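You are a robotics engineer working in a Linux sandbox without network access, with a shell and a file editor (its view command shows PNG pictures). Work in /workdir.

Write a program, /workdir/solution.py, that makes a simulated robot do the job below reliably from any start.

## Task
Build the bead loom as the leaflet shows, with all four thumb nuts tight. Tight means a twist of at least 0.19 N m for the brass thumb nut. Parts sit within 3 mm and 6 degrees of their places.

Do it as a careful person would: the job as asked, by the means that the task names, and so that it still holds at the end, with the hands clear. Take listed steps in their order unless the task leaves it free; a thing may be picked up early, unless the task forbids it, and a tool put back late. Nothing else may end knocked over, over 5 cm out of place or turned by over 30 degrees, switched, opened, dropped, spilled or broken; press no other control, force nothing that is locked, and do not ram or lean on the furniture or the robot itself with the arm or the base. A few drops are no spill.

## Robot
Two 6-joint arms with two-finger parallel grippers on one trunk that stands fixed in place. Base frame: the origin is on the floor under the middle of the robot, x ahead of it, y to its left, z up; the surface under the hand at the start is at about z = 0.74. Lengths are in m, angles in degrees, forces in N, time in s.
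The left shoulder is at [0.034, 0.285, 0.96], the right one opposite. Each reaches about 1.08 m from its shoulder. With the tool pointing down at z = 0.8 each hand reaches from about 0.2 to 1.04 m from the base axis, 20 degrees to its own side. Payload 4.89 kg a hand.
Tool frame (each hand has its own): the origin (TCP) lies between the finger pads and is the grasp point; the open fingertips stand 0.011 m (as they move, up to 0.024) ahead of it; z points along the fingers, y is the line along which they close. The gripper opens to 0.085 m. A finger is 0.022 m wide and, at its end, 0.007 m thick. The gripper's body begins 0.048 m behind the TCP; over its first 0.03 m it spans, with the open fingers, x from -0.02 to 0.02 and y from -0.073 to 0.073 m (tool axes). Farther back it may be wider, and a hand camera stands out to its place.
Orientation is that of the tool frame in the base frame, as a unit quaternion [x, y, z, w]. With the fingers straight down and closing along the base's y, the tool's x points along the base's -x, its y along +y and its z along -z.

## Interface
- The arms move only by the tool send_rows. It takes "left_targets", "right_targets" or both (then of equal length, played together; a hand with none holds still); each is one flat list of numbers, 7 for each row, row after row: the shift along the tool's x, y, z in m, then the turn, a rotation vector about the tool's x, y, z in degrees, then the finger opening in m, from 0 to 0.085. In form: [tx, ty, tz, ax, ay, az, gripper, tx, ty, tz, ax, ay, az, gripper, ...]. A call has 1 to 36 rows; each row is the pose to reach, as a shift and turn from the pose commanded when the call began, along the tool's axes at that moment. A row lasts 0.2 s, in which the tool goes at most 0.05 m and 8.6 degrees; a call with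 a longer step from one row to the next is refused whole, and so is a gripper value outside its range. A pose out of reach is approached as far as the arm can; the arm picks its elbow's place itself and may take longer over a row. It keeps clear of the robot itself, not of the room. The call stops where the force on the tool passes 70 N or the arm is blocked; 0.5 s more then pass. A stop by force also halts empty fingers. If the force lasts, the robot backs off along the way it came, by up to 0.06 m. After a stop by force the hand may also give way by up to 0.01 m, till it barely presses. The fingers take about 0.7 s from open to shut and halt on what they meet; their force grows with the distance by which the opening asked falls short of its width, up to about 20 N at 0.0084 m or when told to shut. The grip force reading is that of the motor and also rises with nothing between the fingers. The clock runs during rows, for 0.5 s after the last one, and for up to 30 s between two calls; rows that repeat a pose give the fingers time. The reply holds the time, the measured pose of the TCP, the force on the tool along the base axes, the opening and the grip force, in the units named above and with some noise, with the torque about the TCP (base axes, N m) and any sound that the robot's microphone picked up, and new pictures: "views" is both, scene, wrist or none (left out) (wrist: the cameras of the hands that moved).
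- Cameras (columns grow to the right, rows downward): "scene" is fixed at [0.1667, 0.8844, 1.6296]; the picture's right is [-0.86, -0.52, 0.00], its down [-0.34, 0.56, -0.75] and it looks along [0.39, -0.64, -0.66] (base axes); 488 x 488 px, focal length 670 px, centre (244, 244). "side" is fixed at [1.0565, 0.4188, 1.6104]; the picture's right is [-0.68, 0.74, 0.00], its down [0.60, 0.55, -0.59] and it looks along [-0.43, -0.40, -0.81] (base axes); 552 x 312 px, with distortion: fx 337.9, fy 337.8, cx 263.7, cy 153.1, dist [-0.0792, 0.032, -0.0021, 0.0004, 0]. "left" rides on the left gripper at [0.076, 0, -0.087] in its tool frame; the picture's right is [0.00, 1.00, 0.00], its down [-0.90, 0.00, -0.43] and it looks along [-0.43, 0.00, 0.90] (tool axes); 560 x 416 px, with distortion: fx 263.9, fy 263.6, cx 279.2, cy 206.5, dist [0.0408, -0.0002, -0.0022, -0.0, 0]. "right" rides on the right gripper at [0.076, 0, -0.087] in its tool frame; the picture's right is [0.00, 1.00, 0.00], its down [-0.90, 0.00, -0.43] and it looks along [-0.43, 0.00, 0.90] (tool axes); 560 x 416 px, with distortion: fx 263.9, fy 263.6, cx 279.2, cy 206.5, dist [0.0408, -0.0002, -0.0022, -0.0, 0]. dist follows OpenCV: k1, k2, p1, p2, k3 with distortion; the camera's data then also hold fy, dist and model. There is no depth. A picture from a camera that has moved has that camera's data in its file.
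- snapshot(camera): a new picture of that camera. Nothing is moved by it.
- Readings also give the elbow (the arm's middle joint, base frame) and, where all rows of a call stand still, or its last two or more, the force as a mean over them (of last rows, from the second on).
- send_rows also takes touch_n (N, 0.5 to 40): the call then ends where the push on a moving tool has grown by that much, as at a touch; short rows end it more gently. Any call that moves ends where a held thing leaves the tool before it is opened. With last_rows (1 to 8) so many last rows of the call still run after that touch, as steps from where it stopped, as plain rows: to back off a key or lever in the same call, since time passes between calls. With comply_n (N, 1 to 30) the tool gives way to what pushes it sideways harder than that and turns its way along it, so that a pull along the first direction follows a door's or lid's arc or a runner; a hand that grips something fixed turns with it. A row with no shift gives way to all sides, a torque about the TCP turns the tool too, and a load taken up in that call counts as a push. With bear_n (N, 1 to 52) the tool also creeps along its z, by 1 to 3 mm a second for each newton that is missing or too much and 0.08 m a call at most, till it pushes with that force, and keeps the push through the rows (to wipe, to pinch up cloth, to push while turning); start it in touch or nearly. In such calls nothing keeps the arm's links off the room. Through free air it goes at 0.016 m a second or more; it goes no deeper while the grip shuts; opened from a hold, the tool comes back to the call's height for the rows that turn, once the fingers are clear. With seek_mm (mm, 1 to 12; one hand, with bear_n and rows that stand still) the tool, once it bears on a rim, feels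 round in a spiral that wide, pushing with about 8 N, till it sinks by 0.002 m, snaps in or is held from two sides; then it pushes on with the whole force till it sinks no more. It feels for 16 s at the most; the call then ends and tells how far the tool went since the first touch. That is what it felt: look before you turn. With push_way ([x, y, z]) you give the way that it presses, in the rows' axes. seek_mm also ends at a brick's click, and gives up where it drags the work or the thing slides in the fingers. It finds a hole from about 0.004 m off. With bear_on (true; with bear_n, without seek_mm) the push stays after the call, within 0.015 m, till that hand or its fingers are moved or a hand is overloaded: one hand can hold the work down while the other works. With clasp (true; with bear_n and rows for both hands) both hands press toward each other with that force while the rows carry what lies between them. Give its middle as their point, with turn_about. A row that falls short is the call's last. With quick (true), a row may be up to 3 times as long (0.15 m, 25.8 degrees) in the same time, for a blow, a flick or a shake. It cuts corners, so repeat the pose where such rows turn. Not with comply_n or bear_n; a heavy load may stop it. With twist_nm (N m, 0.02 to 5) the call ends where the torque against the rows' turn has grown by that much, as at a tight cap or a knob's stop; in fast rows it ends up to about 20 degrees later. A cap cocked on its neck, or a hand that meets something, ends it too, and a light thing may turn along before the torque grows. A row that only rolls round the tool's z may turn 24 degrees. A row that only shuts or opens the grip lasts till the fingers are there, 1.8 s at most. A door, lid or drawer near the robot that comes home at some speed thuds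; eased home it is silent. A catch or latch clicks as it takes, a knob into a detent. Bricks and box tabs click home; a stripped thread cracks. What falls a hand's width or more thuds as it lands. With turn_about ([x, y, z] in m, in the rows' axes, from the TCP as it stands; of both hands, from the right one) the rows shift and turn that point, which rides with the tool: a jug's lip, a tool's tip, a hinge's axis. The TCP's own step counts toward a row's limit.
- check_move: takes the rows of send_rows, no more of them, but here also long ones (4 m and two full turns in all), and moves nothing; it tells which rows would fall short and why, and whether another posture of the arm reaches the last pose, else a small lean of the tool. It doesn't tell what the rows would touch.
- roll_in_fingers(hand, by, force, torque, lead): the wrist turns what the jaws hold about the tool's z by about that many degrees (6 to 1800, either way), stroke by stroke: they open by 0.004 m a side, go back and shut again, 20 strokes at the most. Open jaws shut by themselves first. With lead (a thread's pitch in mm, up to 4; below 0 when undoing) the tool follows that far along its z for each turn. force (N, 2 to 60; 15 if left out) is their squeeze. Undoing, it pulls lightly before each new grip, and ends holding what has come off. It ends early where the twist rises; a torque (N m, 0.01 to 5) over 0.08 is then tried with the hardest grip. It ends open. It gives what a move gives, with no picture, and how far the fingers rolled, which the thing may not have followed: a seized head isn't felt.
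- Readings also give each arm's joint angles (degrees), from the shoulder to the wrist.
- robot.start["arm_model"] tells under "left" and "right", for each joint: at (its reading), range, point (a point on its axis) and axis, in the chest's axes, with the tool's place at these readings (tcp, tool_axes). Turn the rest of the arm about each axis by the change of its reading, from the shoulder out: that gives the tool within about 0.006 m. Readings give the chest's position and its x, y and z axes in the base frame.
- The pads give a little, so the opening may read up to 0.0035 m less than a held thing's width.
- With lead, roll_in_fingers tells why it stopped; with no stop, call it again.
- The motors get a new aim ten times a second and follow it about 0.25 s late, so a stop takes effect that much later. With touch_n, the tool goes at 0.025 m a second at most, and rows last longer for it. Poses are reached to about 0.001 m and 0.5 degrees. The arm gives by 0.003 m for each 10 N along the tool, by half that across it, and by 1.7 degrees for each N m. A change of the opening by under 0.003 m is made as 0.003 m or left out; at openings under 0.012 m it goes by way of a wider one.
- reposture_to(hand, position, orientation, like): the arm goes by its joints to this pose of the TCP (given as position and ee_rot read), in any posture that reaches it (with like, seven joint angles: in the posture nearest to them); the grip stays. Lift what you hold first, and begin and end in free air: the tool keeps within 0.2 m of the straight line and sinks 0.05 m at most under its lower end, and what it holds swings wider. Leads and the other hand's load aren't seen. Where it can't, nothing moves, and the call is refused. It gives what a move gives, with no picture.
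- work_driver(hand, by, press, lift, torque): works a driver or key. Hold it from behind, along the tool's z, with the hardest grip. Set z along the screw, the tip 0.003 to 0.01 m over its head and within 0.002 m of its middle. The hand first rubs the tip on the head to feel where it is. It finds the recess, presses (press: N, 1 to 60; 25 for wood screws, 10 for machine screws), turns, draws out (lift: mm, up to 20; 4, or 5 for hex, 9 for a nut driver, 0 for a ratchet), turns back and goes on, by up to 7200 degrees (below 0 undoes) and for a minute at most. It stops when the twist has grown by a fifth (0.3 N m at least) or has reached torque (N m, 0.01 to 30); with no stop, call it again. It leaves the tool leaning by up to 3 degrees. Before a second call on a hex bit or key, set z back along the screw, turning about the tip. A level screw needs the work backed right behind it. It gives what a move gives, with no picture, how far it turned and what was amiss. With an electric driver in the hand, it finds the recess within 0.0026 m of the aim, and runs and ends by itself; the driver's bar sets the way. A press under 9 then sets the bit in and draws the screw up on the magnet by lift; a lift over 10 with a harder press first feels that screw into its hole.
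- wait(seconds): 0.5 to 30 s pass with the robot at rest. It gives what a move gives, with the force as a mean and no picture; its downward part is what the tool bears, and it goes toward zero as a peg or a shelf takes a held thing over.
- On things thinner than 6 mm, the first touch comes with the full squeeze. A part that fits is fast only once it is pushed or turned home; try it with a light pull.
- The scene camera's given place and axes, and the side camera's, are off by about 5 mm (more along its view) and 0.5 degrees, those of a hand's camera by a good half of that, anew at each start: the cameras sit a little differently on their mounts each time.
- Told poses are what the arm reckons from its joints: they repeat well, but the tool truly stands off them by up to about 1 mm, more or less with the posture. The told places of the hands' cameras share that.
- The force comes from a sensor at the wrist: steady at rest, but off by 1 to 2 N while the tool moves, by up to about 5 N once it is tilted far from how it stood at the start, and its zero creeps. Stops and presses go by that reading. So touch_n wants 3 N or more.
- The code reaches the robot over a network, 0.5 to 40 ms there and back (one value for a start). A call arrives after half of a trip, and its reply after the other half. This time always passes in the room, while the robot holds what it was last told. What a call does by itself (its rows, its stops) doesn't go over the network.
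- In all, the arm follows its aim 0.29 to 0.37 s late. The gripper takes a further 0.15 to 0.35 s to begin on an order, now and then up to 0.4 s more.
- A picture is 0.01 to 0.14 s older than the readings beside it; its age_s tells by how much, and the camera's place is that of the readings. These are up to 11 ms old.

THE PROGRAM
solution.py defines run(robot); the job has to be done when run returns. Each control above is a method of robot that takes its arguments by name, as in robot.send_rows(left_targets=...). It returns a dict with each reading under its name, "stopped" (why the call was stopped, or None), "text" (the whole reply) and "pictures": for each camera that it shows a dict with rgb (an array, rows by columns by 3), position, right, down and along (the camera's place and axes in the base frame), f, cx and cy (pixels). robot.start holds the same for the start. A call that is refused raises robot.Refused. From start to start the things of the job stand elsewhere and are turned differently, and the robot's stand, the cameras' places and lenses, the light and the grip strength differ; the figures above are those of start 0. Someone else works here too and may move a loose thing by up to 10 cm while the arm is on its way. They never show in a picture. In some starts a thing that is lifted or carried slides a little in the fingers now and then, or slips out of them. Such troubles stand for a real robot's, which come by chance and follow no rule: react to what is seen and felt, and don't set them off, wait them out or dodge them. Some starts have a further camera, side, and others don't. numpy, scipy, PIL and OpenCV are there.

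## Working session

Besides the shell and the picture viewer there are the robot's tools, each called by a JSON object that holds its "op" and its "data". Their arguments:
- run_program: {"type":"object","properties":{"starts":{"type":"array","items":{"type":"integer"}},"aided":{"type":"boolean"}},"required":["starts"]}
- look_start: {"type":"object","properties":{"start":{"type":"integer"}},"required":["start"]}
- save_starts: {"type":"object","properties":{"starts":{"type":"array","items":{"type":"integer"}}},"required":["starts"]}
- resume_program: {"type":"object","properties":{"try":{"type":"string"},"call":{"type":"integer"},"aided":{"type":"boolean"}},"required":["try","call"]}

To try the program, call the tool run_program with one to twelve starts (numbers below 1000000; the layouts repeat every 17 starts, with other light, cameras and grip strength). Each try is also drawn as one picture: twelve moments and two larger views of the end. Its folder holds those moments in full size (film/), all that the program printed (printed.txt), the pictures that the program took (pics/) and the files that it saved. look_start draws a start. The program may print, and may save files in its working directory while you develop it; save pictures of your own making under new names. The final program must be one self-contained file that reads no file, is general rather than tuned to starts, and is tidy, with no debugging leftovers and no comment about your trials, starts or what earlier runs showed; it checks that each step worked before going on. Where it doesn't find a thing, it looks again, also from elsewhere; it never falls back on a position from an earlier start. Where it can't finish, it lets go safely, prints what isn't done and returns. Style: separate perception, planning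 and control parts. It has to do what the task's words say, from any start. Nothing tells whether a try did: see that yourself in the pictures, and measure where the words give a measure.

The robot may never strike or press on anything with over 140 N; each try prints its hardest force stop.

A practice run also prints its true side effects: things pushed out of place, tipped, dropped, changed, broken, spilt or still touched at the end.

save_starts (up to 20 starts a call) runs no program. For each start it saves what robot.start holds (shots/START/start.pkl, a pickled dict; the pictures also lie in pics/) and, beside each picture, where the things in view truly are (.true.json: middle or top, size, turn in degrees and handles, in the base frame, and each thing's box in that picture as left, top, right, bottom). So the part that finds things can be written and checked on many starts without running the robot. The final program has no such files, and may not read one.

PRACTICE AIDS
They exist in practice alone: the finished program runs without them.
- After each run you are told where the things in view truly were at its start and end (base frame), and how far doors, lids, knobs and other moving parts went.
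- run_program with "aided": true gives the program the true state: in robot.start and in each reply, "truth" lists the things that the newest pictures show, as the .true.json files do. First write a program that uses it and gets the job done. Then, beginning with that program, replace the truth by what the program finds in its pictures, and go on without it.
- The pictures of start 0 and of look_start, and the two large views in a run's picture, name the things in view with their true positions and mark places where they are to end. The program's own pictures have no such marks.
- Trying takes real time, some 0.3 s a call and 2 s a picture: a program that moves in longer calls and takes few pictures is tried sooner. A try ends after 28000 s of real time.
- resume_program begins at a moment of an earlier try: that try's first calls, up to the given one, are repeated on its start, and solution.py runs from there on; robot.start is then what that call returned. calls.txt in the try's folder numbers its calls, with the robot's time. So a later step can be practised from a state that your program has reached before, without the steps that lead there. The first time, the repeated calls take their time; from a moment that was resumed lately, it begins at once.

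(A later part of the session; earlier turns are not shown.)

```bash
cd /workdir && cat src/30_search.py src/35_world.py
```

```text
# ============================================================================ perception: finding things

TABLE_GUESS = 740.0
WORK_AREA = ((340, -720), (1000, 720))
EDGE_BINS = 12


class Grid:
    """A box of space cut into cells, and what some views show at each cell."""

    def __init__(self, views, low, high, step):
        self.views, self.low, self.step = views, np.array(low, float), step
        axes = [np.arange(a, b + step / 2, step) for a, b in zip(low, high)]
        points = np.stack(np.meshgrid(*axes, indexing='ij'), -1)
        self.pixels = [view.project(points).astype(np.float32) for view in views]
        self.seen = [sample(view.clear, pixels) for view, pixels in zip(views, self.pixels)]
        self.witnesses = sum(self.seen)

    def material(self, name, explained=()):
        """How much each cell looks like a material, leaving out what the views show of some known things."""
        total = witnesses = 0
        for view, pixels in zip(self.views, self.pixels):
            usable = view.clear * view.beside(explained)
            total, witnesses = total + sample(view.material(name) * usable, pixels), witnesses + sample(usable, pixels)
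        return total / np.maximum(witnesses, 1.5 if explained else 1.0)

    def edge_directions(self):
        """For a flat grid: how clearly an edge runs near each cell, for each direction of its normal."""
        total = np.zeros(self.witnesses.shape[:2] + (EDGE_BINS,), np.float32)
        for view, pixels, seen in zip(self.views, self.pixels, self.seen):
            flat = sample(view.smooth, pixels[:, :, 0])
            slope_x, slope_y = np.gradient(flat, axis=(0, 1))
            usable = cv2.erode(seen[:, :, 0], np.ones((5, 5), np.uint8))
            for k in range(EDGE_BINS):
                cos, sin = math.cos(k * np.pi / EDGE_BINS), math.sin(k * np.pi / EDGE_BINS)
                across = np.linalg.norm(cos * slope_x + sin * slope_y, axis=2)
                along = np.linalg.norm(sin * slope_x - cos * slope_y, axis=2)
                total[..., k] += cv2.dilate(ramp(across - 2.5 * along, 1, 12) * usable, np.ones((3, 3), np.uint8))
        return total / np.maximum(self.witnesses, 1)


def best_matches(evidence, templates, count, apart):
    """Slides templates over evidence[x, y, layer] and returns the best (score, cell, template index).

    A template is (cell offsets, weights, the layers that its middle may take). Of these, the low ones are favoured.
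    """
    margin = max(np.abs(offsets).max() for offsets, _, _ in templates)
    padded = np.pad(evidence.astype(np.float32).transpose(2, 0, 1), margin)
    width, depth = evidence.shape[:2]
    best, which, layer = np.full((width, depth), -1.0), np.zeros((width, depth), int), np.zeros((width, depth), int)
    for index, (offsets, weights, layers) in enumerate(templates):
        score = np.zeros((len(layers), width, depth), np.float32)
        score -= 0.015 * np.clip(np.arange(len(layers)) - 2, 0, 5)[:, None, None]
        for (x, y, z), weight in zip(offsets + margin, np.float32(weights)):
            score += weight * padded[z + layers[0]:z + layers[-1] + 1, x:x + width, y:y + depth]
        better = score.max(0) > best
        best[better], which[better], layer[better] = score.max(0)[better], index, score.argmax(0)[better] + layers[0]
    peaks = np.argwhere((best == ndimage.maximum_filter(best, 2 * apart + 1)) & (best > 0))
    found = [(best[x, y], np.array([x, y, layer[x, y]]), which[x, y]) for x, y in peaks]
    return sorted(found, key=lambda match: -match[0])[:count]


def thinned(rows, count):
    return rows[np.random.default_rng(0).permutation(len(rows))[:count]]


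def flat_candidates(shape, height, views, table, count):
    """Likely poses of a large level thing, from its edges at a height above the table."""
    grid = Grid(views, (*WORK_AREA[0], table + height), (*WORK_AREA[1], table + height), 2.0)
    evidence = cv2.GaussianBlur(grid.edge_directions(), (0, 0), 1.0)[::2, ::2]
    rows = thinned(shape.fixed_edges, 90)
    yaws, templates = np.arange(0, 180, 2.5), []
    for yaw in yaws:
        points, tangents = rows[:, :3] @ turn(Z, yaw).T, rows[:, 3:6] @ turn(Z, yaw).T
        bins = np.round((np.arctan2(tangents[:, 1], tangents[:, 0]) / np.pi + 0.5) * EDGE_BINS) % EDGE_BINS
        templates.append((np.c_[np.round(points[:, :2] / 4), bins].astype(int), np.full(len(rows), 1 / len(rows)), [0]))
    return [(score, Thing(shape, pose((*(grid.low[:2] + 4 * cell[:2]), table), turn(Z, yaws[index]))))
            for score, cell, index in best_matches(evidence, templates, count, 10)]


def find_leaflet(views, table):
    """The leaning leaflet, as a white sheet with no white in front of it or beside it."""
    grid = Grid(views, (500, -600, table), (1250, 600, table + 260), 10.0)
    along = np.linspace(-195, 195, 14)
    sheet = [(0, y, z) for y in along for z in (12, 40, 90)]
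    round_it = [(-15, y, 8) for y in along] * 2 + [(0, y, z) for y in (-230, 230) for z in (5, 15, 25, 35)] * 2
    weights = np.r_[np.full(len(sheet), 1 / len(sheet)), np.full(len(round_it), -1 / len(round_it))]
    rotations = [turn(Z, yaw) @ turn(Y, LEAFLET_LEAN) for yaw in range(-45, 46, 3)]
    templates = [(np.round(np.array(sheet + round_it) @ rotation.T / 10).astype(int), weights, [0])
                 for rotation in rotations]
    for score, cell, index in best_matches(grid.material('paper') - 0.5 * (grid.witnesses > 0), templates, 1, 5):
        if score > 0.5:
            return Thing(LEAFLET, pose(grid.low + 10 * cell, rotations[index]))
    return None


def resting_rotations(shape):
    """The ways in which a part may lie, as far as a coarse look tells them apart."""
    if shape is NUT:
        return [np.eye(3)] + [turn(Z, yaw) @ turn(X, 90) for yaw in range(0, 180, 30)]
    if shape in BARS:
        return [turn(Z, yaw) @ turn(X, 90 + pitch) for yaw in range(0, 180, 6) for pitch in (0, -9, 9, -18, 18)]
    rolls = (0, 90) if shape in (CHEEK, DISH) else (0,)
    return [turn(Z, yaw) @ turn(X, roll) for yaw in np.arange(0, 180, 7.5) for roll in rolls]


def look_alikes(shape):
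    """Changes of a part's pose that change its outline little."""
    if shape in BARS:
        return [pose(shift * Z) for shift in (0, -5, 5)] + [pose(rotation=turn(X, pitch)) for pitch in (-8, 8, -16, 16)]
    if shape is NUT:
        turns = [np.eye(3), turn(X, 180)] + [turn(Z, yaw) @ turn(X, 35) for yaw in range(0, 360, 60)]
    else:
        turns = [turn(Y if shape is CHEEK else X, angle) for angle in (0, 180, 90, -90)[:2 if shape is DISH else 4]]
    return [pose(rotation=rotation) for rotation in turns]


@functools.cache
def part_templates(shape, step, highest):
    """For each resting rotation: cells that show the part's colour, and cells round it that don't."""
    templates, reach = [], math.ceil((shape.radius + 8) / step)
    cells = np.stack(np.meshgrid(*[np.arange(-reach, reach + 1)] * 3), -1).reshape(-1, 3)
    for rotation in resting_rotations(shape):
        heights = shape.corners @ rotation[2]
        near = cells[(cells[:, 2] * step >= heights.min()) & (cells[:, 2] * step <= heights.max())]
        near = near[shape.distance(near * step @ rotation) < 12]
        distance = np.min([solid.distance(near * step @ rotation) for solid in shape.coloured], axis=0)
        inside = thinned(near[distance < -0.5], 40)
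        beside = (near[:, 2] >= np.median(inside[:, 2])) & (near[:, 2] <= inside[:, 2].max())
        outside = thinned(near[beside & (distance > 3) & (distance < (30 if shape is ROLLER else 8))], 40)
        weights = np.r_[np.full(len(inside), 1 / len(inside)), np.full(len(outside), -1 / len(outside))]
        layers = range(round(-heights.min() / step), round((highest - heights.min()) / step) + 1)
        templates.append((np.vstack([inside, outside]), weights, layers))
    return templates


def part_candidates(grid, shape, highest, known):
    """Likely poses of a kind of part whose underside is at most so high above the grid's floor."""
    rotations = resting_rotations(shape)
    explained = [thing for thing in known if thing.shape is LEAFLET or thing.shape.material == shape.material]
    matches = best_matches(grid.material(shape.material, explained), part_templates(shape, grid.step, highest), 24, 3)
    return [(score, Thing(shape, pose(grid.low + grid.step * cell, rotations[index])))
            for score, cell, index in matches if score > 0.4]


def overlap(thing, others, depth=2.5):
    """The share of a thing that would lie deeper than this inside others."""
    points = place(thing.pose, core_points(thing.shape))
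    return max([(other.distance(points) < -depth).mean() for other in others], default=0.0)


def lowered(part, others):
    """The pose, moved down as far as the part stays free of others, or up till it is."""
    heights = np.arange(-19.5, 9, 1.5)
    free = [overlap(Thing(part.shape, lifted(part.pose, height)), others, -0.5) < 0.03 for height in heights]
    return lifted(part.pose, heights[np.argmax(free)] if any(free) else 0)


def drop_height(part, others, slack=3.5):
    """How far the part would sink before it rests on something; below zero where it sits a little too deep."""
    shells = [place(part.pose, solid.shell) for solid in part.shape.solids]
    undersides = np.vstack([shell[shell[:, 2] < shell[:, 2].min() + 0.5] for shell in shells])
    least = np.inf
    for other in others:
        if np.linalg.norm((other.position - part.position)[:2]) < other.shape.radius + part.shape.radius:
            starts = place(inverse(other.pose), undersides + slack * Z)
            for solid in other.shape.solids:
                enter, leave = solid.span(starts, -other.pose[2:3, :3])
                least = enter[(enter > 0) & (leave > enter)].min(initial=least)
    return least - slack


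@functools.cache
def core_points(shape):
    return thinned(shape.filling(3.0), 150)


def levelled(part):
    """The nearest pose in which the part lies level."""
    axes = part.pose[:3, :3].T
    if part.shape in BARS or part.shape is NUT and abs(axes[2, 2]) < 0.5:
        tilted, straight = axes[2], axes[2] * (1, 1, 0)
    else:
        tilted = axes[2 if part.shape is NUT else np.abs(axes[:, 2]).argmax()]
        straight = Z * np.sign(tilted[2])
    return pose(part.position, align(tilted, straight) @ axes.T)


def spun_level(part):
    """The same pose; a round part that does not stand upright is spun so that its x is level."""
    axis = part.pose[:3, 2]
    if part.shape not in (NUT, *BARS) or abs(axis[2]) > 0.9999:
        return part.pose
    across = unit(np.cross(Z, axis))
    return pose(part.position, np.c_[across, np.cross(axis, across), axis])


def settled(guess, views, others):
    """The part fitted in the attitude that the views bear out best; level, upright and resting where in doubt."""
    starts = [Thing(guess.shape, guess.pose @ change) for change in look_alikes(guess.shape)]
    trials = []
    for start in [guess.pose] + [lowered(start, others) for start in starts]:
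        free = Thing(guess.shape, start)
        trials.append((fit(free, views, others, FREE), free, 1.0))
        level = Thing(guess.shape, levelled(free))
        if gap_between(level.pose, free.pose)[1] < 15:
            trials.append((fit(level, views, others, UPRIGHT, (2, 1.5)), level, 1.1))
            drop = drop_height(level, others)
            if abs(drop) < 3:
                rested = Thing(guess.shape, lifted(level.pose, -drop))
                trials.append((fit(rested, views, others, FLAT, (2, 1.5)), rested, 1.3))

    def merit(trial):
        match, part, favour = trial
        part.pose = spun_level(part)
        favour *= (1.1 if part.tilt < 45 else 1) * (1 - 0.25 * ramp(drop_height(part, others), 2, 4))
        return match.evidence * favour * (1 - overlap(part, others, 1.5))

    return max(trials, key=merit)[:2]


def detect_parts(views, spot, radius, table, wanted, known, earlier, highest):
    """Loose parts round a spot: at most wanted[shape] of each kind, none of them inside a known thing.

    Where parts were seen earlier is tried first. Guesses that take up the same room compete.
    """
    grid = Grid(views, (*(spot[:2] - radius), table), (*(spot[:2] + radius), table + highest + 48), 3.0)
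    found = []
    for shape, count in wanted.items():
        shares, merits = {}, {}
        guesses = [(0.6, part) for part in earlier if part.shape is shape]
        for score, guess in guesses + part_candidates(grid, shape, highest, known + found):
            rivals = [part for part in merits if overlap(guess, [part]) > 0.1]
            if any(shares[rival] > 0.65 for rival in rivals):
                continue
            others = known + found + [part for part in merits if part not in rivals]
            match, part = settled(guess, views, others)
            if (match.share > max([0.4 if shape is SPRING else 0.5] + [shares[rival] for rival in rivals])
                    and score + match.share > 1.1 and overlap(part, others) < 0.15
                    and gap_between(guess.pose, part.pose)[0] < 22):
                merits = {other: merit for other, merit in merits.items() if other not in rivals}
                shares[part], merits[part] = match.share, score + 2 * match.share
        found += sorted(merits, key=merits.get, reverse=True)[:count]
    return found


# ============================================================================ perception: what is where

SIDES = {'left': 1, 'right': -1}


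class World:
    """Everything that has been seen, and which seats of the loom are filled."""

    def __init__(self):
        self.table, self.table_ends = TABLE_GUESS, dict.fromkeys(SIDES, 560.0)
        self.base = self.leaflet = None
        self.trays, self.loose, self.filled = [], [], []
        self.mat, self.failed_grasps = np.zeros((0, 3)), []

    def seated(self, seat):
        return Thing(seat.shape, self.base.pose @ seat.pose)

    def things(self, *but):
        known = [self.base, self.leaflet, *self.trays, *self.loose]
        known += [self.seated(seat) for seat in self.filled if seat not in but]
        return [thing for thing in known if thing is not None and thing not in but]

    def obstacles(self, *but):
        return self.things(*but) + [Thing(TABLE, pose(self.table * Z))]

    def missing(self):
        """How many parts of each kind are neither in the loom nor known to lie somewhere."""
        needed = collections.Counter(seat.shape for seat in SEATS if seat not in self.filled)
        return needed - collections.Counter(part.shape for part in self.loose)

    def misgiving(self, tool):
        """A cost for taking hold as in earlier attempts that failed."""
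        return 5 * sum(distance < 4 and angle < 12 for distance, angle in
                       (gap_between(tool, failed) for failed in self.failed_grasps))

    def map_table(self, views):
        """Finds the leaflet, the trays, the bare mat and the table's ends from above."""
        self.leaflet = find_leaflet(views, self.table) or self.leaflet
        trays = flat_candidates(PLAIN_TRAY, TRAY_RIM, views, self.table, 2)
        self.trays = [tray for score, tray in trays if score > 0.6]
        grid = Grid(views, (WORK_AREA[0][0], -900, self.table), (WORK_AREA[1][0], 900, self.table), 5.0)
        inland = ndimage.distance_transform_edt(grid.material('mat') > 0.5, grid.step)
        self.mat = grid.low + 3 * grid.step * np.argwhere(inland[::3, ::3] > 30)
        across = grid.low[1] + grid.step * np.flatnonzero((grid.material('table') > 0.5).sum(0) > 15)
        self.table_ends = {side: (sign * across).max(initial=500.0) for side, sign in SIDES.items()}

    def measure_tray(self, tray, views):
        """Fits a tray and tells whether, and at which end, it has cradles for the bars."""
        trials = [Thing(PLAIN_TRAY, tray.pose @ pose((x, y, 0))) for x, y in itertools.product((-4, 0, 4), repeat=2)]
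        tray.pose = max(trials, key=lambda trial: fit(trial, views, (), FLAT, (4, 2, 1.5)).share).pose
        ways = [Thing(BAR_TRAY, tray.pose @ pose(rotation=turn(Z, yaw))) for yaw in (0, 180)]
        evidence = [Match(way, views).evidence for way in ways]
        if np.ptp(evidence) > 0.15 * (Match(ways[0], views).shown - Match(tray, views).shown):
            tray.shape, tray.pose = BAR_TRAY, ways[np.argmax(evidence)].pose

    def track_base(self, views, others=()):
        """Follows small shifts of the base. Returns False where it is no longer there."""
        trial = Thing(BASE, self.base.pose)
        if fit(trial, views, self.things(self.base) + list(others), FLAT, (6, 3, 2, 1.5)).share < 0.45:
            return False
        self.base.pose = pose((*trial.position[:2], self.table), turn(Z, heading(trial.pose[:3, 0])))
        return True

    def update_parts(self, views, spot, radius):
        """Replaces what was known of the loose parts round a spot by what the views show."""
        earlier = [part for part in self.loose if np.linalg.norm((part.position - spot)[:2]) < radius - 45]
        self.loose = [part for part in self.loose if part not in earlier]
        highest = STUD_TOP if self.base.distance([spot])[0] < radius / 2 else 26
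        self.loose += detect_parts(views, spot, radius, self.table, self.missing(), self.obstacles(), earlier, highest)

    def still_there(self, part, view, earlier_views):
        """Whether a new view shows a loose part where it was; if so, it sharpens the part's pose."""
        others, trial = self.things(part), Thing(part.shape, part.pose)
        fit(trial, earlier_views + [view], others, looseness((2, 2, 0.05), (0.02, 0.02, 2)), (3, 2))
        if Match(trial, [view], others).share < 0.3:
            return False
        part.pose = trial.pose
        return True

    def misplacement(self, seat, part):
        """How far a part is off a seat: sideways and upward in millimetres, and in degrees."""
        home = self.seated(seat).pose
        axes = [2] if seat.shape in (NUT, *BARS) else [0, 2]
        angles = [angle_between(home[:3, axis], part.pose[:3, axis]) for axis in axes]
        if seat.shape is not NUT:
            angles[0] = abs(wrap(angles[0], 180))
        shift = part.position - home[:3, 3]
        return np.linalg.norm(shift[:2]), shift[2], max(angles)

    def is_home(self, seat, views):
        """Whether the views show a part well in a seat, rather than riding on its rim."""
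        home, others = self.seated(seat).pose, self.things(seat)
        starts = [home, lifted(home, 5)]
        if seat.shape in BARS:
            starts += [lifted(home, 6) @ pose(4 * end * Z, turn(X, -pitch * end))
                       for end, pitch in itertools.product((-1, 1), (6, 11))]
        parts = [Thing(seat.shape, start) for start in starts]
        match, part = max(((fit(part, views, others, looseness((1, 1, 3), 2)), part) for part in parts),
                          key=lambda trial: trial[0].evidence)
        aside, above, angle = self.misplacement(seat, part)
        return match.share > 0.4 and aside < 2.5 and above < seat.leeway and angle < 5

    def part_in(self, seat):
        """The loose part, if any, that is in a seat after all; a nut need only be on its stud."""
        limits = (6, 10, 30) if seat.shape is NUT else (2.5, seat.leeway - 0.8, 4)
        return next((part for part in self.loose if part.shape is seat.shape
                     and np.less(self.misplacement(seat, part), limits).all()), None)

    def doubtful_seats(self, views):
        """The filled seats whose parts the views should show, but don't."""
        matches = {seat: Match(self.seated(seat), views, self.things(seat)) for seat in self.filled}
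        return [seat for seat, match in matches.items() if match.shown > 60 and match.share < 0.2]


def held_pose(load, view):
    """Where a view shows a held part, in the tool frame, and whether that is plainly not where it was."""
    before = Match(Thing(load.shape, view.tool @ load.pose), [view])
    trials = []
    for x, z, pitch in itertools.product((0, -3, 3), (0, 4, 9), (0, -10, 10)):
        part = Thing(load.shape, view.tool @ pose((x, 0, z), turn(Y, pitch)) @ load.pose)
        trials.append((fit(part, [view], (), BETWEEN_PADS, (6, 3, 2, 1.5), view.tool[:3, :3]), part))
        if before.share > 0.8 * trials[0][0].share > 0.35:
            return inverse(view.tool) @ part.pose, False
    match, part = max(trials, key=lambda trial: trial[0].evidence)
    return inverse(view.tool) @ part.pose, match.share > 0.45 and before.share < 0.7 * match.share
```

```bash
cd /workdir && cat src/50_arm.py src/60_build.py
```

```text
# ============================================================================ control: one arm

ROWS_PER_CALL = 36
AIM_GRAIN = looseness(0.35, 0.16)


class Setback(Exception):
    """A step did not work. `spot` is where to look afterwards."""

    def __init__(self, reason, spot=None):
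        super().__init__(reason)
        self.spot = spot


class Arm:
    """Moves one hand by poses in the base frame and keeps its latest readings.

    Rows count from the commanded pose, which is not told and which the arm only follows in steps of
    a millimetre and half a degree. So `aim` estimates it, from what was asked and what was reached.
    """

    def __init__(self, robot, side):
        self.robot, self.side, self.camera = robot, side, Camera()
        self.offset = np.zeros(3)
        self.asked_opening = FULLY_OPEN
        self.grasp = self.load = self.load_as_seen = None
        self.take_in(robot.start)

    @property
    def slipped(self):
        return self.load is not None and abs(self.opening - self.grasp.width) > 4

    def shift_frame(self, shift):
        """Corrects all told places of this arm by a shift."""
        self.camera.bias, self.offset = self.camera.bias + shift, self.offset + shift
        self.tool, self.aim = shifted(self.tool, shift), shifted(self.aim, shift)

    def take_in(self, reply, asked=None):
        told = pose(1000 * np.array(reply[self.side + '_position']),
                    Rotation.from_quat(reply[self.side + '_ee_rot']).as_matrix())
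        self.opening = 1000 * reply[self.side + '_grip_width']
        self.force = np.array(reply[self.side + '_wrist_force'])
        self.twist = reply[self.side + '_ft_torque'][2]
        self.stopped, self.reply = reply['stopped'], reply
        picture = (reply.get('pictures') or {}).get(self.side)
        self.view = None if picture is None else View(picture, self.camera, min(self.opening, FULLY_OPEN))
        if self.view:
            self.offset = self.view.tool[:3, 3] - told[:3, 3]
        self.tool = self.view.tool if self.view else shifted(told, self.offset)
        self.follow_aim(None if self.stopped else asked)

    def follow_aim(self, asked):
        if asked is not None:
            miss = pose_twist(inverse(asked) @ self.tool)
            doubt = self.doubt + (0.3 * AIM_GRAIN) ** 2
            doubt[:3] += doubt[3] * gap_between(self.aim, asked)[0] ** 2
            if (miss ** 2 < 12 * (doubt + AIM_GRAIN ** 2)).all():
                gain = doubt / (doubt + AIM_GRAIN ** 2)
                self.aim, self.doubt = asked @ twist_pose(gain * miss), (1 - gain) * doubt
                return
        self.aim, self.doubt = self.tool, AIM_GRAIN ** 2

    def send(self, poses, opening=None, look=False, **options):
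        if opening is not None:
            self.asked_opening = float(np.clip(opening, 0, FULLY_OPEN))
        rows = []
        for twist in (pose_twist(inverse(self.aim) @ goal) for goal in poses):
            rows += [*(twist[:3] / 1000).tolist(), *np.degrees(twist[3:]).tolist(), self.asked_opening / 1000]
        if look:
            options['views'] = 'wrist'
        self.take_in(self.robot.send_rows(**{self.side + '_targets': rows}, **options), poses[-1])

    def move(self, *goals, step=ROW_SHIFT, turn_step=ROW_TURN, rest=0, look=False, **options):
        """Goes through the goals on straight lines. Returns False where something stopped it."""
        poses = [tool for start, end in zip((self.aim, *goals), goals) for tool in path(start, end, step, turn_step)]
        poses += [goals[-1]] * rest
        while poses:
            count = sum(1 for _ in itertools.takewhile(lambda tool: abs(yaw_of(tool) - yaw_of(self.aim)) < 170,
                                                       poses[:ROWS_PER_CALL]))
            self.send(poses[:count], look=look and count == len(poses), **options)
            if self.slipped:
                raise Setback(f'the {self.load.shape.name} slipped', self.tool[:3, 3])
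            poses = [] if self.stopped else poses[count:]
        return not self.stopped

    def roll(self, degrees, rate, lead=0.0, rest=0, **options):
        """Turns the hand about its own z by so much a row, and advances it by a lead for each whole turn."""
        for part in [degrees / 2] * 2 if abs(degrees) > 170 else [degrees]:
            angles = np.linspace(0, part, 1 + max(1, math.ceil(abs(part) / rate)))[1:]
            poses = [self.aim @ pose(lead * angle / 360 * Z, turn(Z, angle)) for angle in angles]
            self.send(poses + poses[-1:] * rest, **options)
            if self.stopped:
                return False
        return True

    def grip(self, opening, look=False):
        self.send([self.aim] * 3, opening, look=look)


# ============================================================================ control: the job

ATTEMPTS_PER_SEAT = 16
TOUCH = 5.0
NEAR, FAR = (205, 120), (330, 210)  # how far from a spot the camera stands, and how far round it parts are sought
PECKS = [np.zeros(3)] + [radius * turn(Z, angle) @ X for radius, first in ((1.5, 0), (2.8, 30))
                         for angle in range(first, 360, 60)]
SNUG, TIGHT_ENOUGH, TIGHT = 0.12, 0.215, 0.26  # twists in N m
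THREAD_PITCH, NUT_OPENING, NUT_REACH = 1.0, 36.0, fingertip(24) - 4


class Builder:
    def __init__(self, robot):
        self.robot, self.world = robot, World()
        self.arms = {side: Arm(robot, side) for side in SIDES}
        self.calibrated, self.surveyed = set(), False
        self.close_views, self.leads = [], []

    # ------------------------------------------------------------------------ getting about

    def use(self, side):
        """Parks the other arm and returns this one."""
        for other in self.arms.values():
            if other.side != side and gap_between(other.tool, parking(other.side))[0] > 20:
                self.travel(other, parking(other.side))
        return self.arms[side]

    def travel(self, arm, goal, look=False):
        """Moves over everything to a goal, feeling its way on the last stretch down."""
        way = route(self.world, arm.side, arm.aim, goal, arm.load)
        low = way[-1][2, 3] > goal[2, 3] + 1
        if arm.move(*way, rest=1, look=look and not low) and low:
            arm.move(goal, step=5, rest=1, look=look, touch_n=TOUCH)
        distance, angle = gap_between(arm.tool, goal)
        if arm.stopped or distance > 5 or angle > 4:
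            raise Setback(f'the {arm.side} hand did not arrive', arm.tool[:3, 3])

    # ------------------------------------------------------------------------ looking

    def look_from(self, arm, tools, opening=FULLY_OPEN):
        if arm.load is None and arm.asked_opening != opening:
            arm.move(carrying(arm.aim, self.world.table))
            arm.grip(opening)
        views = []
        for tool in tools:
            self.travel(arm, tool, look=True)
            views.append(arm.view)
        return views

    def look_at(self, arm, spot, distance):
        yaws = (-100, 0, 100) if yaw_of(arm.tool) < 0 else (100, 0, -100)
        tools = viewpoints(self.world, arm.side, spot, distance, yaws)
        if not tools:
            raise Setback(f'the {arm.side} hand finds no place to look from')
        return self.look_from(arm, tools)

    def overview(self, places):
        views = []
        for side, sign in SIDES.items():
            tools = [pulled_in(self.world, side, pose((x, sign * y, 1100), facing(0))) for x, y in places]
            views += self.look_from(self.use(side), tools)
        return views

    def survey(self):
        """Finds the base, the leaflet, the trays and the parts that lie in and round the trays."""
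        world, views = self.world, []
        for places in (((520, 240), (720, 240)), ((620, 40), (620, 440))):
            views += self.overview(places)
            world.map_table(views)
            if any(self.measure_base(base) for score, base in flat_candidates(BASE, BASE_TOP, views, world.table, 3)
                   if score > 0.35):
                break
        else:
            raise Setback('the base is not to be seen')
        world.map_table(views)
        for tray in sorted(world.trays, key=lambda tray: tray.position[1]):
            views = self.look_at(self.use(nearer_side(tray.position)), tray.position + 15 * Z, FAR[0])
            world.measure_tray(tray, views)
            world.update_parts(views, tray.position, FAR[1])
        self.surveyed = True

    def measure_base(self, base):
        """Checks and measures the base. Each camera is calibrated on it once, and the arms are made to agree."""
        world = self.world
        if world.base is not None and base.pose[:3, 0] @ world.base.pose[:3, 0] < 0:
            base.pose = base.pose @ pose(rotation=turn(Z, 180))
        world.base = base
        for side in [side for side in SIDES if side not in self.calibrated] or [nearer_side(base.position)]:
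            arm = self.use(side)
            tools = viewpoints(world, side, base.position + BASE_TOP * Z, 225, (-70, 70, 0))
            views = self.look_from(arm, tools[:-1]) + self.look_from(arm, tools[-1:], 35)
            if side in self.calibrated:
                return fit(base, views, world.things(base), FLAT, (9, 6, 3, 2, 1.5)).share > 0.55
            seen = Thing(BASE, base.pose)
            if calibrate(arm.camera, views, seen).share < 0.65:
                arm.camera.error = np.eye(4)
                return False
            balance_colours(arm.camera, views, seen)
            if not self.calibrated:
                world.table = seen.position[2]
                base.pose = pose(seen.position, turn(Z, heading(seen.pose[:3, 0])))
            elif gap_between(base.pose, seen.pose)[0] < 5:
                arm.shift_frame(base.position - seen.position)
            else:
                self.calibrated.clear()
                return False
            self.calibrated.add(side)
        return True

    def track_base(self, views, others):
        if not self.world.track_base(views, others):
            self.surveyed = False
            raise Setback('the base has moved')

    def inspect(self, side, spot, scale):
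        """Looks at a spot from three sides and takes in what lies there."""
        spot = np.r_[spot[:2], self.world.table + 15]
        self.close_views = self.look_at(self.use(side), spot, scale[0])
        self.world.update_parts(self.close_views, spot, scale[1])

    def search(self, shape):
        """Looks for a part: where something last went amiss, then round the trays and the base, then everywhere."""
        world = self.world
        spots = self.leads[::-1] + [thing.position for thing in (*world.trays, world.base)]
        spots += [np.array([x, y, world.table]) for y in (0, -290, 290, -580, 580) for x in (500, 800)]
        self.leads = []
        for spot in spots:
            if any(part.shape is shape for part in world.loose):
                return
            self.inspect(nearer_side(spot), spot, FAR)
        if not any(part.shape is shape for part in world.loose):
            raise Setback(f'no {shape.name} is to be seen')

    def plan(self, seat):
        """The next move toward filling a seat, from a close look at the part; None if the part is in the seat."""
        world = self.world
        if not any(part.shape is seat.shape for part in world.loose):
            self.search(seat.shape)
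        if world.part_in(seat):
            return None
        parts = [part for part in world.loose if part.shape is seat.shape]
        move = choose_move(world, parts, seat)
        spot = (move.grasp.part if move else parts[0]).position
        self.inspect(move.side if move else nearer_side(spot), spot, NEAR)
        if world.part_in(seat):
            return None
        if move is None or move.grasp.part.shape is seat.shape:
            parts = [part for part in world.loose if np.linalg.norm((part.position - spot)[:2]) < 65]
        else:
            parts = world.loose
        move = choose_move(world, [part for part in parts if part.shape is seat.shape], seat)
        if move is None:
            raise Setback(f'there is no {seat.shape.name} to take where one was seen', spot)
        return move

    def check_seat(self, seat):
        """Looks at a seat from three sides. Returns whether its part is home, and the views."""
        part = self.world.seated(seat)
        views = self.look_at(self.use(self.handy_side(part.position)), part.position, NEAR[0])
        self.track_base(views, [part])
        return self.world.is_home(seat, views), views

    def handy_side(self, spot):
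        """The side whose hand is at a spot already, or else the nearer one."""
        return next((side for side, arm in self.arms.items() if np.linalg.norm(arm.tool[:3, 3] - spot) < 150),
                    nearer_side(spot))

    # ------------------------------------------------------------------------ taking and leaving parts

    def pick(self, arm, grasp):
        world, part, up = self.world, grasp.part, way_out(grasp.tool)
        arm.grip(grasp.opening)
        self.travel(arm, shifted(grasp.tool, 38 * up), look=True)
        if not world.still_there(part, arm.view, self.close_views):
            raise Setback(f'the {part.shape.name} has moved', part.position)
        arm.move(shifted(grasp.tool, 25 * up), grasp.tool, step=4, rest=1, touch_n=TOUCH)
        if gap_between(arm.tool, grasp.tool)[0] < 2.5:
            arm.grip(0, look=True)
        if not -3.5 < arm.opening - grasp.width < 1.9:
            world.failed_grasps.append(grasp.tool)
            self.let_go(arm, grasp.opening)
            raise Setback(f'the fingers did not close on the {part.shape.name}', part.position)
        world.loose.remove(part)
        middle = place(inverse(arm.tool), part.position) * (1, 0, 1) + grasp.hold[1, 3] * Y
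        arm.grasp, arm.load = grasp, Thing(part.shape, pose(middle, grasp.hold[:3, :3]))
        arm.load_as_seen = Thing(part.shape, held_pose(arm.load, arm.view)[0])
        arm.move(lifted(arm.aim, 20), step=5)

    def follow_slide(self, arm):
        """Takes from the latest picture how the held part has slid in the fingers."""
        seen, slid = held_pose(arm.load_as_seen, arm.view)
        if slid:
            arm.load.pose = seen @ inverse(arm.load_as_seen.pose) @ arm.load.pose
            arm.load_as_seen.pose = seen

    @staticmethod
    def let_go(arm, opening):
        arm.grip(opening)
        arm.load = None
        arm.move(shifted(arm.aim, 25 * way_out(arm.aim)), step=6)

    def set_down(self, arm, target):
        self.travel(arm, lifted(target, 20) @ inverse(arm.load.pose), look=True)
        self.follow_slide(arm)
        arm.move(lifted(target, 12) @ inverse(arm.load.pose), lifted(target, -6) @ inverse(arm.load.pose),
                 step=2, touch_n=3.5)
        self.world.loose.append(Thing(arm.load.shape, target))
        self.let_go(arm, arm.grasp.opening)

    def line_up(self, arm, seat):
        """From a picture over the seat: measures base and load anew, and returns the part's target pose."""
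        self.follow_slide(arm)
        self.track_base([arm.view], [Thing(arm.load.shape, arm.tool @ arm.load.pose)])
        target = min(seat_targets(self.world, arm.side, seat, arm.load.pose),
                     key=lambda way: gap_between(arm.tool, way @ inverse(arm.load.pose))[1])
        end = target @ inverse(arm.load.pose)
        if lean_of(end) > 25 or arm.grasp.cost_at(end, self.world.obstacles()) > 20:
            raise Setback(f'the {seat.shape.name} has slid too far in the fingers')
        return target

    def insert(self, arm, seat, target):
        """Lowers the held part into its seat by touch, a nut to the start of the thread. Returns its height there."""

        def at(height, aside=(0, 0, 0), yaw=0.0):
            return pose(target[:3, 3] + aside + height * Z, turn(Z, yaw) @ target[:3, :3]) @ inverse(arm.load.pose)

        def height_now():
            return place(arm.tool, arm.load.position)[2] - target[2, 3]

        entered = min(seat.entry - 2, 8.5)
        self.travel(arm, at(seat.entry + 14), look=True)
        for aside in PECKS:
            target = self.line_up(arm, seat)
            arm.move(at(seat.entry + 5, aside), step=3, rest=1, touch_n=TOUCH)
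            arm.move(at(seat.entry - 4, aside), at(-4, aside), step=2.5, touch_n=TOUCH)
            if entered < height_now() < seat.entry - 3:
                arm.move(at(-4, aside), step=2.5, touch_n=2 * TOUCH)
            for swing in (1.5, 3.0):
                if 1 < height_now() < 7 and seat.shape is not NUT:
                    wiggle = [at(max(height_now() - 5, -1.5), aside, yaw) for yaw in (0, swing, 0, -swing, 0)]
                    arm.move(*wiggle, step=2, turn_step=1, rest=2)
            if height_now() < entered:
                return height_now()
            arm.move(at(seat.entry + 8, aside), step=8, rest=1, look=True)
        raise Setback(f'the {seat.shape.name} does not go into its place')

    # ------------------------------------------------------------------------ nuts

    def screw_down(self, arm, seat, height):
        """Turns a nut that is on its stud down, stroke by stroke. Returns the highest twist that it bore."""
        axis = self.world.seated(seat).position
        first, last = stroke_yaws(arm.side, axis)

        def grip_pose():
            return pose(axis + (max(height, 0) + NUT_REACH) * Z, facing(first))

        arm.grip(NUT_OPENING)
        if arm.load is None:
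            self.travel(arm, grip_pose())
        arm.load, snug, zeros, twists = None, False, [], [0.0]
        for _ in range(18):
            arm.move(grip_pose(), step=3, rest=2)
            zeros.append(arm.twist)
            arm.grip(0)
            if not 21.5 < arm.opening < 26.5:
                break
            if snug:
                twists.append(self.tighten(arm, np.mean(zeros)))
                snug = twists[-1] > SNUG / 2
            else:
                snug = not arm.roll(first - last, 20 if height > 1 else 10, THREAD_PITCH, twist_nm=SNUG)
            height -= THREAD_PITCH * (first - yaw_of(arm.tool)) / 360
            if max(twists) > TIGHT_ENOUGH or sum(twist > SNUG for twist in twists) > 3:
                break
            arm.grip(NUT_OPENING)
            arm.roll(yaw_of(arm.aim) - first, 20)
        self.let_go(arm, NUT_OPENING)
        return max(twists)

    @staticmethod
    def tighten(arm, zero):
        """Turns on in small steps till the nut bears the wanted twist. Returns the highest mean of two readings."""
        readings, peak = [0.0], 0.0
        while len(readings) < (30 if peak > SNUG / 2 else 8) and peak <= TIGHT and arm.roll(4, 4, rest=1):
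            readings.append(arm.twist - zero)
            peak = max(peak, np.mean(readings[-2:]))
        return peak

    # ------------------------------------------------------------------------ the whole job

    def advance(self, seat):
        """Makes one move toward filling a seat, and checks its outcome."""
        world, move = self.world, self.plan(seat)
        if move is None:
            part = world.part_in(seat)
            world.loose.remove(part)
            arm, height = self.use(nearer_side(part.position)), world.misplacement(seat, part)[1]
        else:
            arm = self.use(move.side)
            self.pick(arm, move.grasp)
            if move.seat is None:
                self.set_down(arm, move.target)
                return
            height = self.insert(arm, seat, move.target)
        spot = world.seated(seat).position
        self.leads.append(spot)
        if seat.shape is NUT and self.screw_down(arm, seat, height) < TIGHT_ENOUGH:
            raise Setback('the nut is not tight', spot)
        if arm.load is not None:
            self.let_go(arm, arm.grasp.opening)
        home, views = self.check_seat(seat)
        if not home:
            raise Setback(f'the {seat.shape.name} is not home', spot)
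        world.filled.append(seat)
        self.leads.pop()
        for other in world.doubtful_seats(views):
            if not self.check_seat(other)[0]:
                world.filled.remove(other)
                raise Setback(f'a {other.shape.name} has left its place', world.seated(other).position)

    def recover(self, spot):
        """Frees the hands, and looks at what may have changed."""
        for arm in self.arms.values():
            if arm.slipped:
                self.after_slip(arm)
        if not self.surveyed:
            self.survey()
        for arm in self.arms.values():
            if arm.load is not None:
                self.put_aside(self.use(arm.side))
        if spot is not None:
            self.leads.append(spot)
            self.inspect(nearer_side(spot), spot, FAR)

    def after_slip(self, arm):
        """Low down the fingers may have closed on the loom, so they open; higher up they keep what they caught."""
        if hand_at(arm.tool, 0)[:, 2].min() < self.world.table + STUD_TOP + 5:
            self.let_go(arm, arm.grasp.opening)
            return
        arm.grip(0)
        arm.grasp.width = arm.opening
        if arm.opening < 3:
            arm.load = None

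    def put_aside(self, arm):
        """Rests the held part on the mat."""
        world, part = self.world, Thing(arm.load.shape, arm.tool @ arm.load.pose)
        for _, target in sorted(mat_targets(arm.load, free_spots(world, part, [arm.side])), key=lambda way: way[0]):
            end = target @ inverse(arm.load.pose)
            if workable(world, arm.side, end, arm.load) and arm.grasp.cost_at(end, world.obstacles()) < 20:
                self.set_down(arm, target)
                return
        self.lower_and_let_go(arm)

    def lower_and_let_go(self, arm):
        arm.move(lifted(arm.aim, self.world.table - arm.aim[2, 3]), step=4, touch_n=TOUCH)
        self.leads.append(arm.tool[:3, 3])
        self.let_go(arm, arm.grasp.opening)

    def open_seats(self):
        return [seat for seat in SEATS if seat not in self.world.filled]

    def build(self):
        attempts, spot = collections.Counter(), None
        while self.open_seats() and max(attempts.values(), default=0) < ATTEMPTS_PER_SEAT:
            seat = self.open_seats()[0]
            try:
                self.recover(spot)
                spot = None
                self.advance(seat)
            except (Setback, self.robot.Refused) as trouble:
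                print(f'Trying again: {trouble}.')
                spot = getattr(trouble, 'spot', None)
                self.surveyed &= attempts[seat] % 5 < 4
            attempts[seat] += seat not in self.world.filled

    def withdraw(self):
        for arm in self.arms.values():
            try:
                if arm.load is not None:
                    self.lower_and_let_go(arm)
                self.travel(arm, parking(arm.side))
            except (Setback, self.robot.Refused) as trouble:
                print(f'The {arm.side} hand is not parked: {trouble}.')


def run(robot):
    builder = Builder(robot)
    builder.build()
    builder.withdraw()
    undone = collections.Counter(seat.shape.name for seat in builder.open_seats())
    print('Not done: ' + ', '.join(f'{count} x {name}' for name, count in undone.items()) + '.' if undone
          else 'The loom is built and its four nuts are tight.')
```

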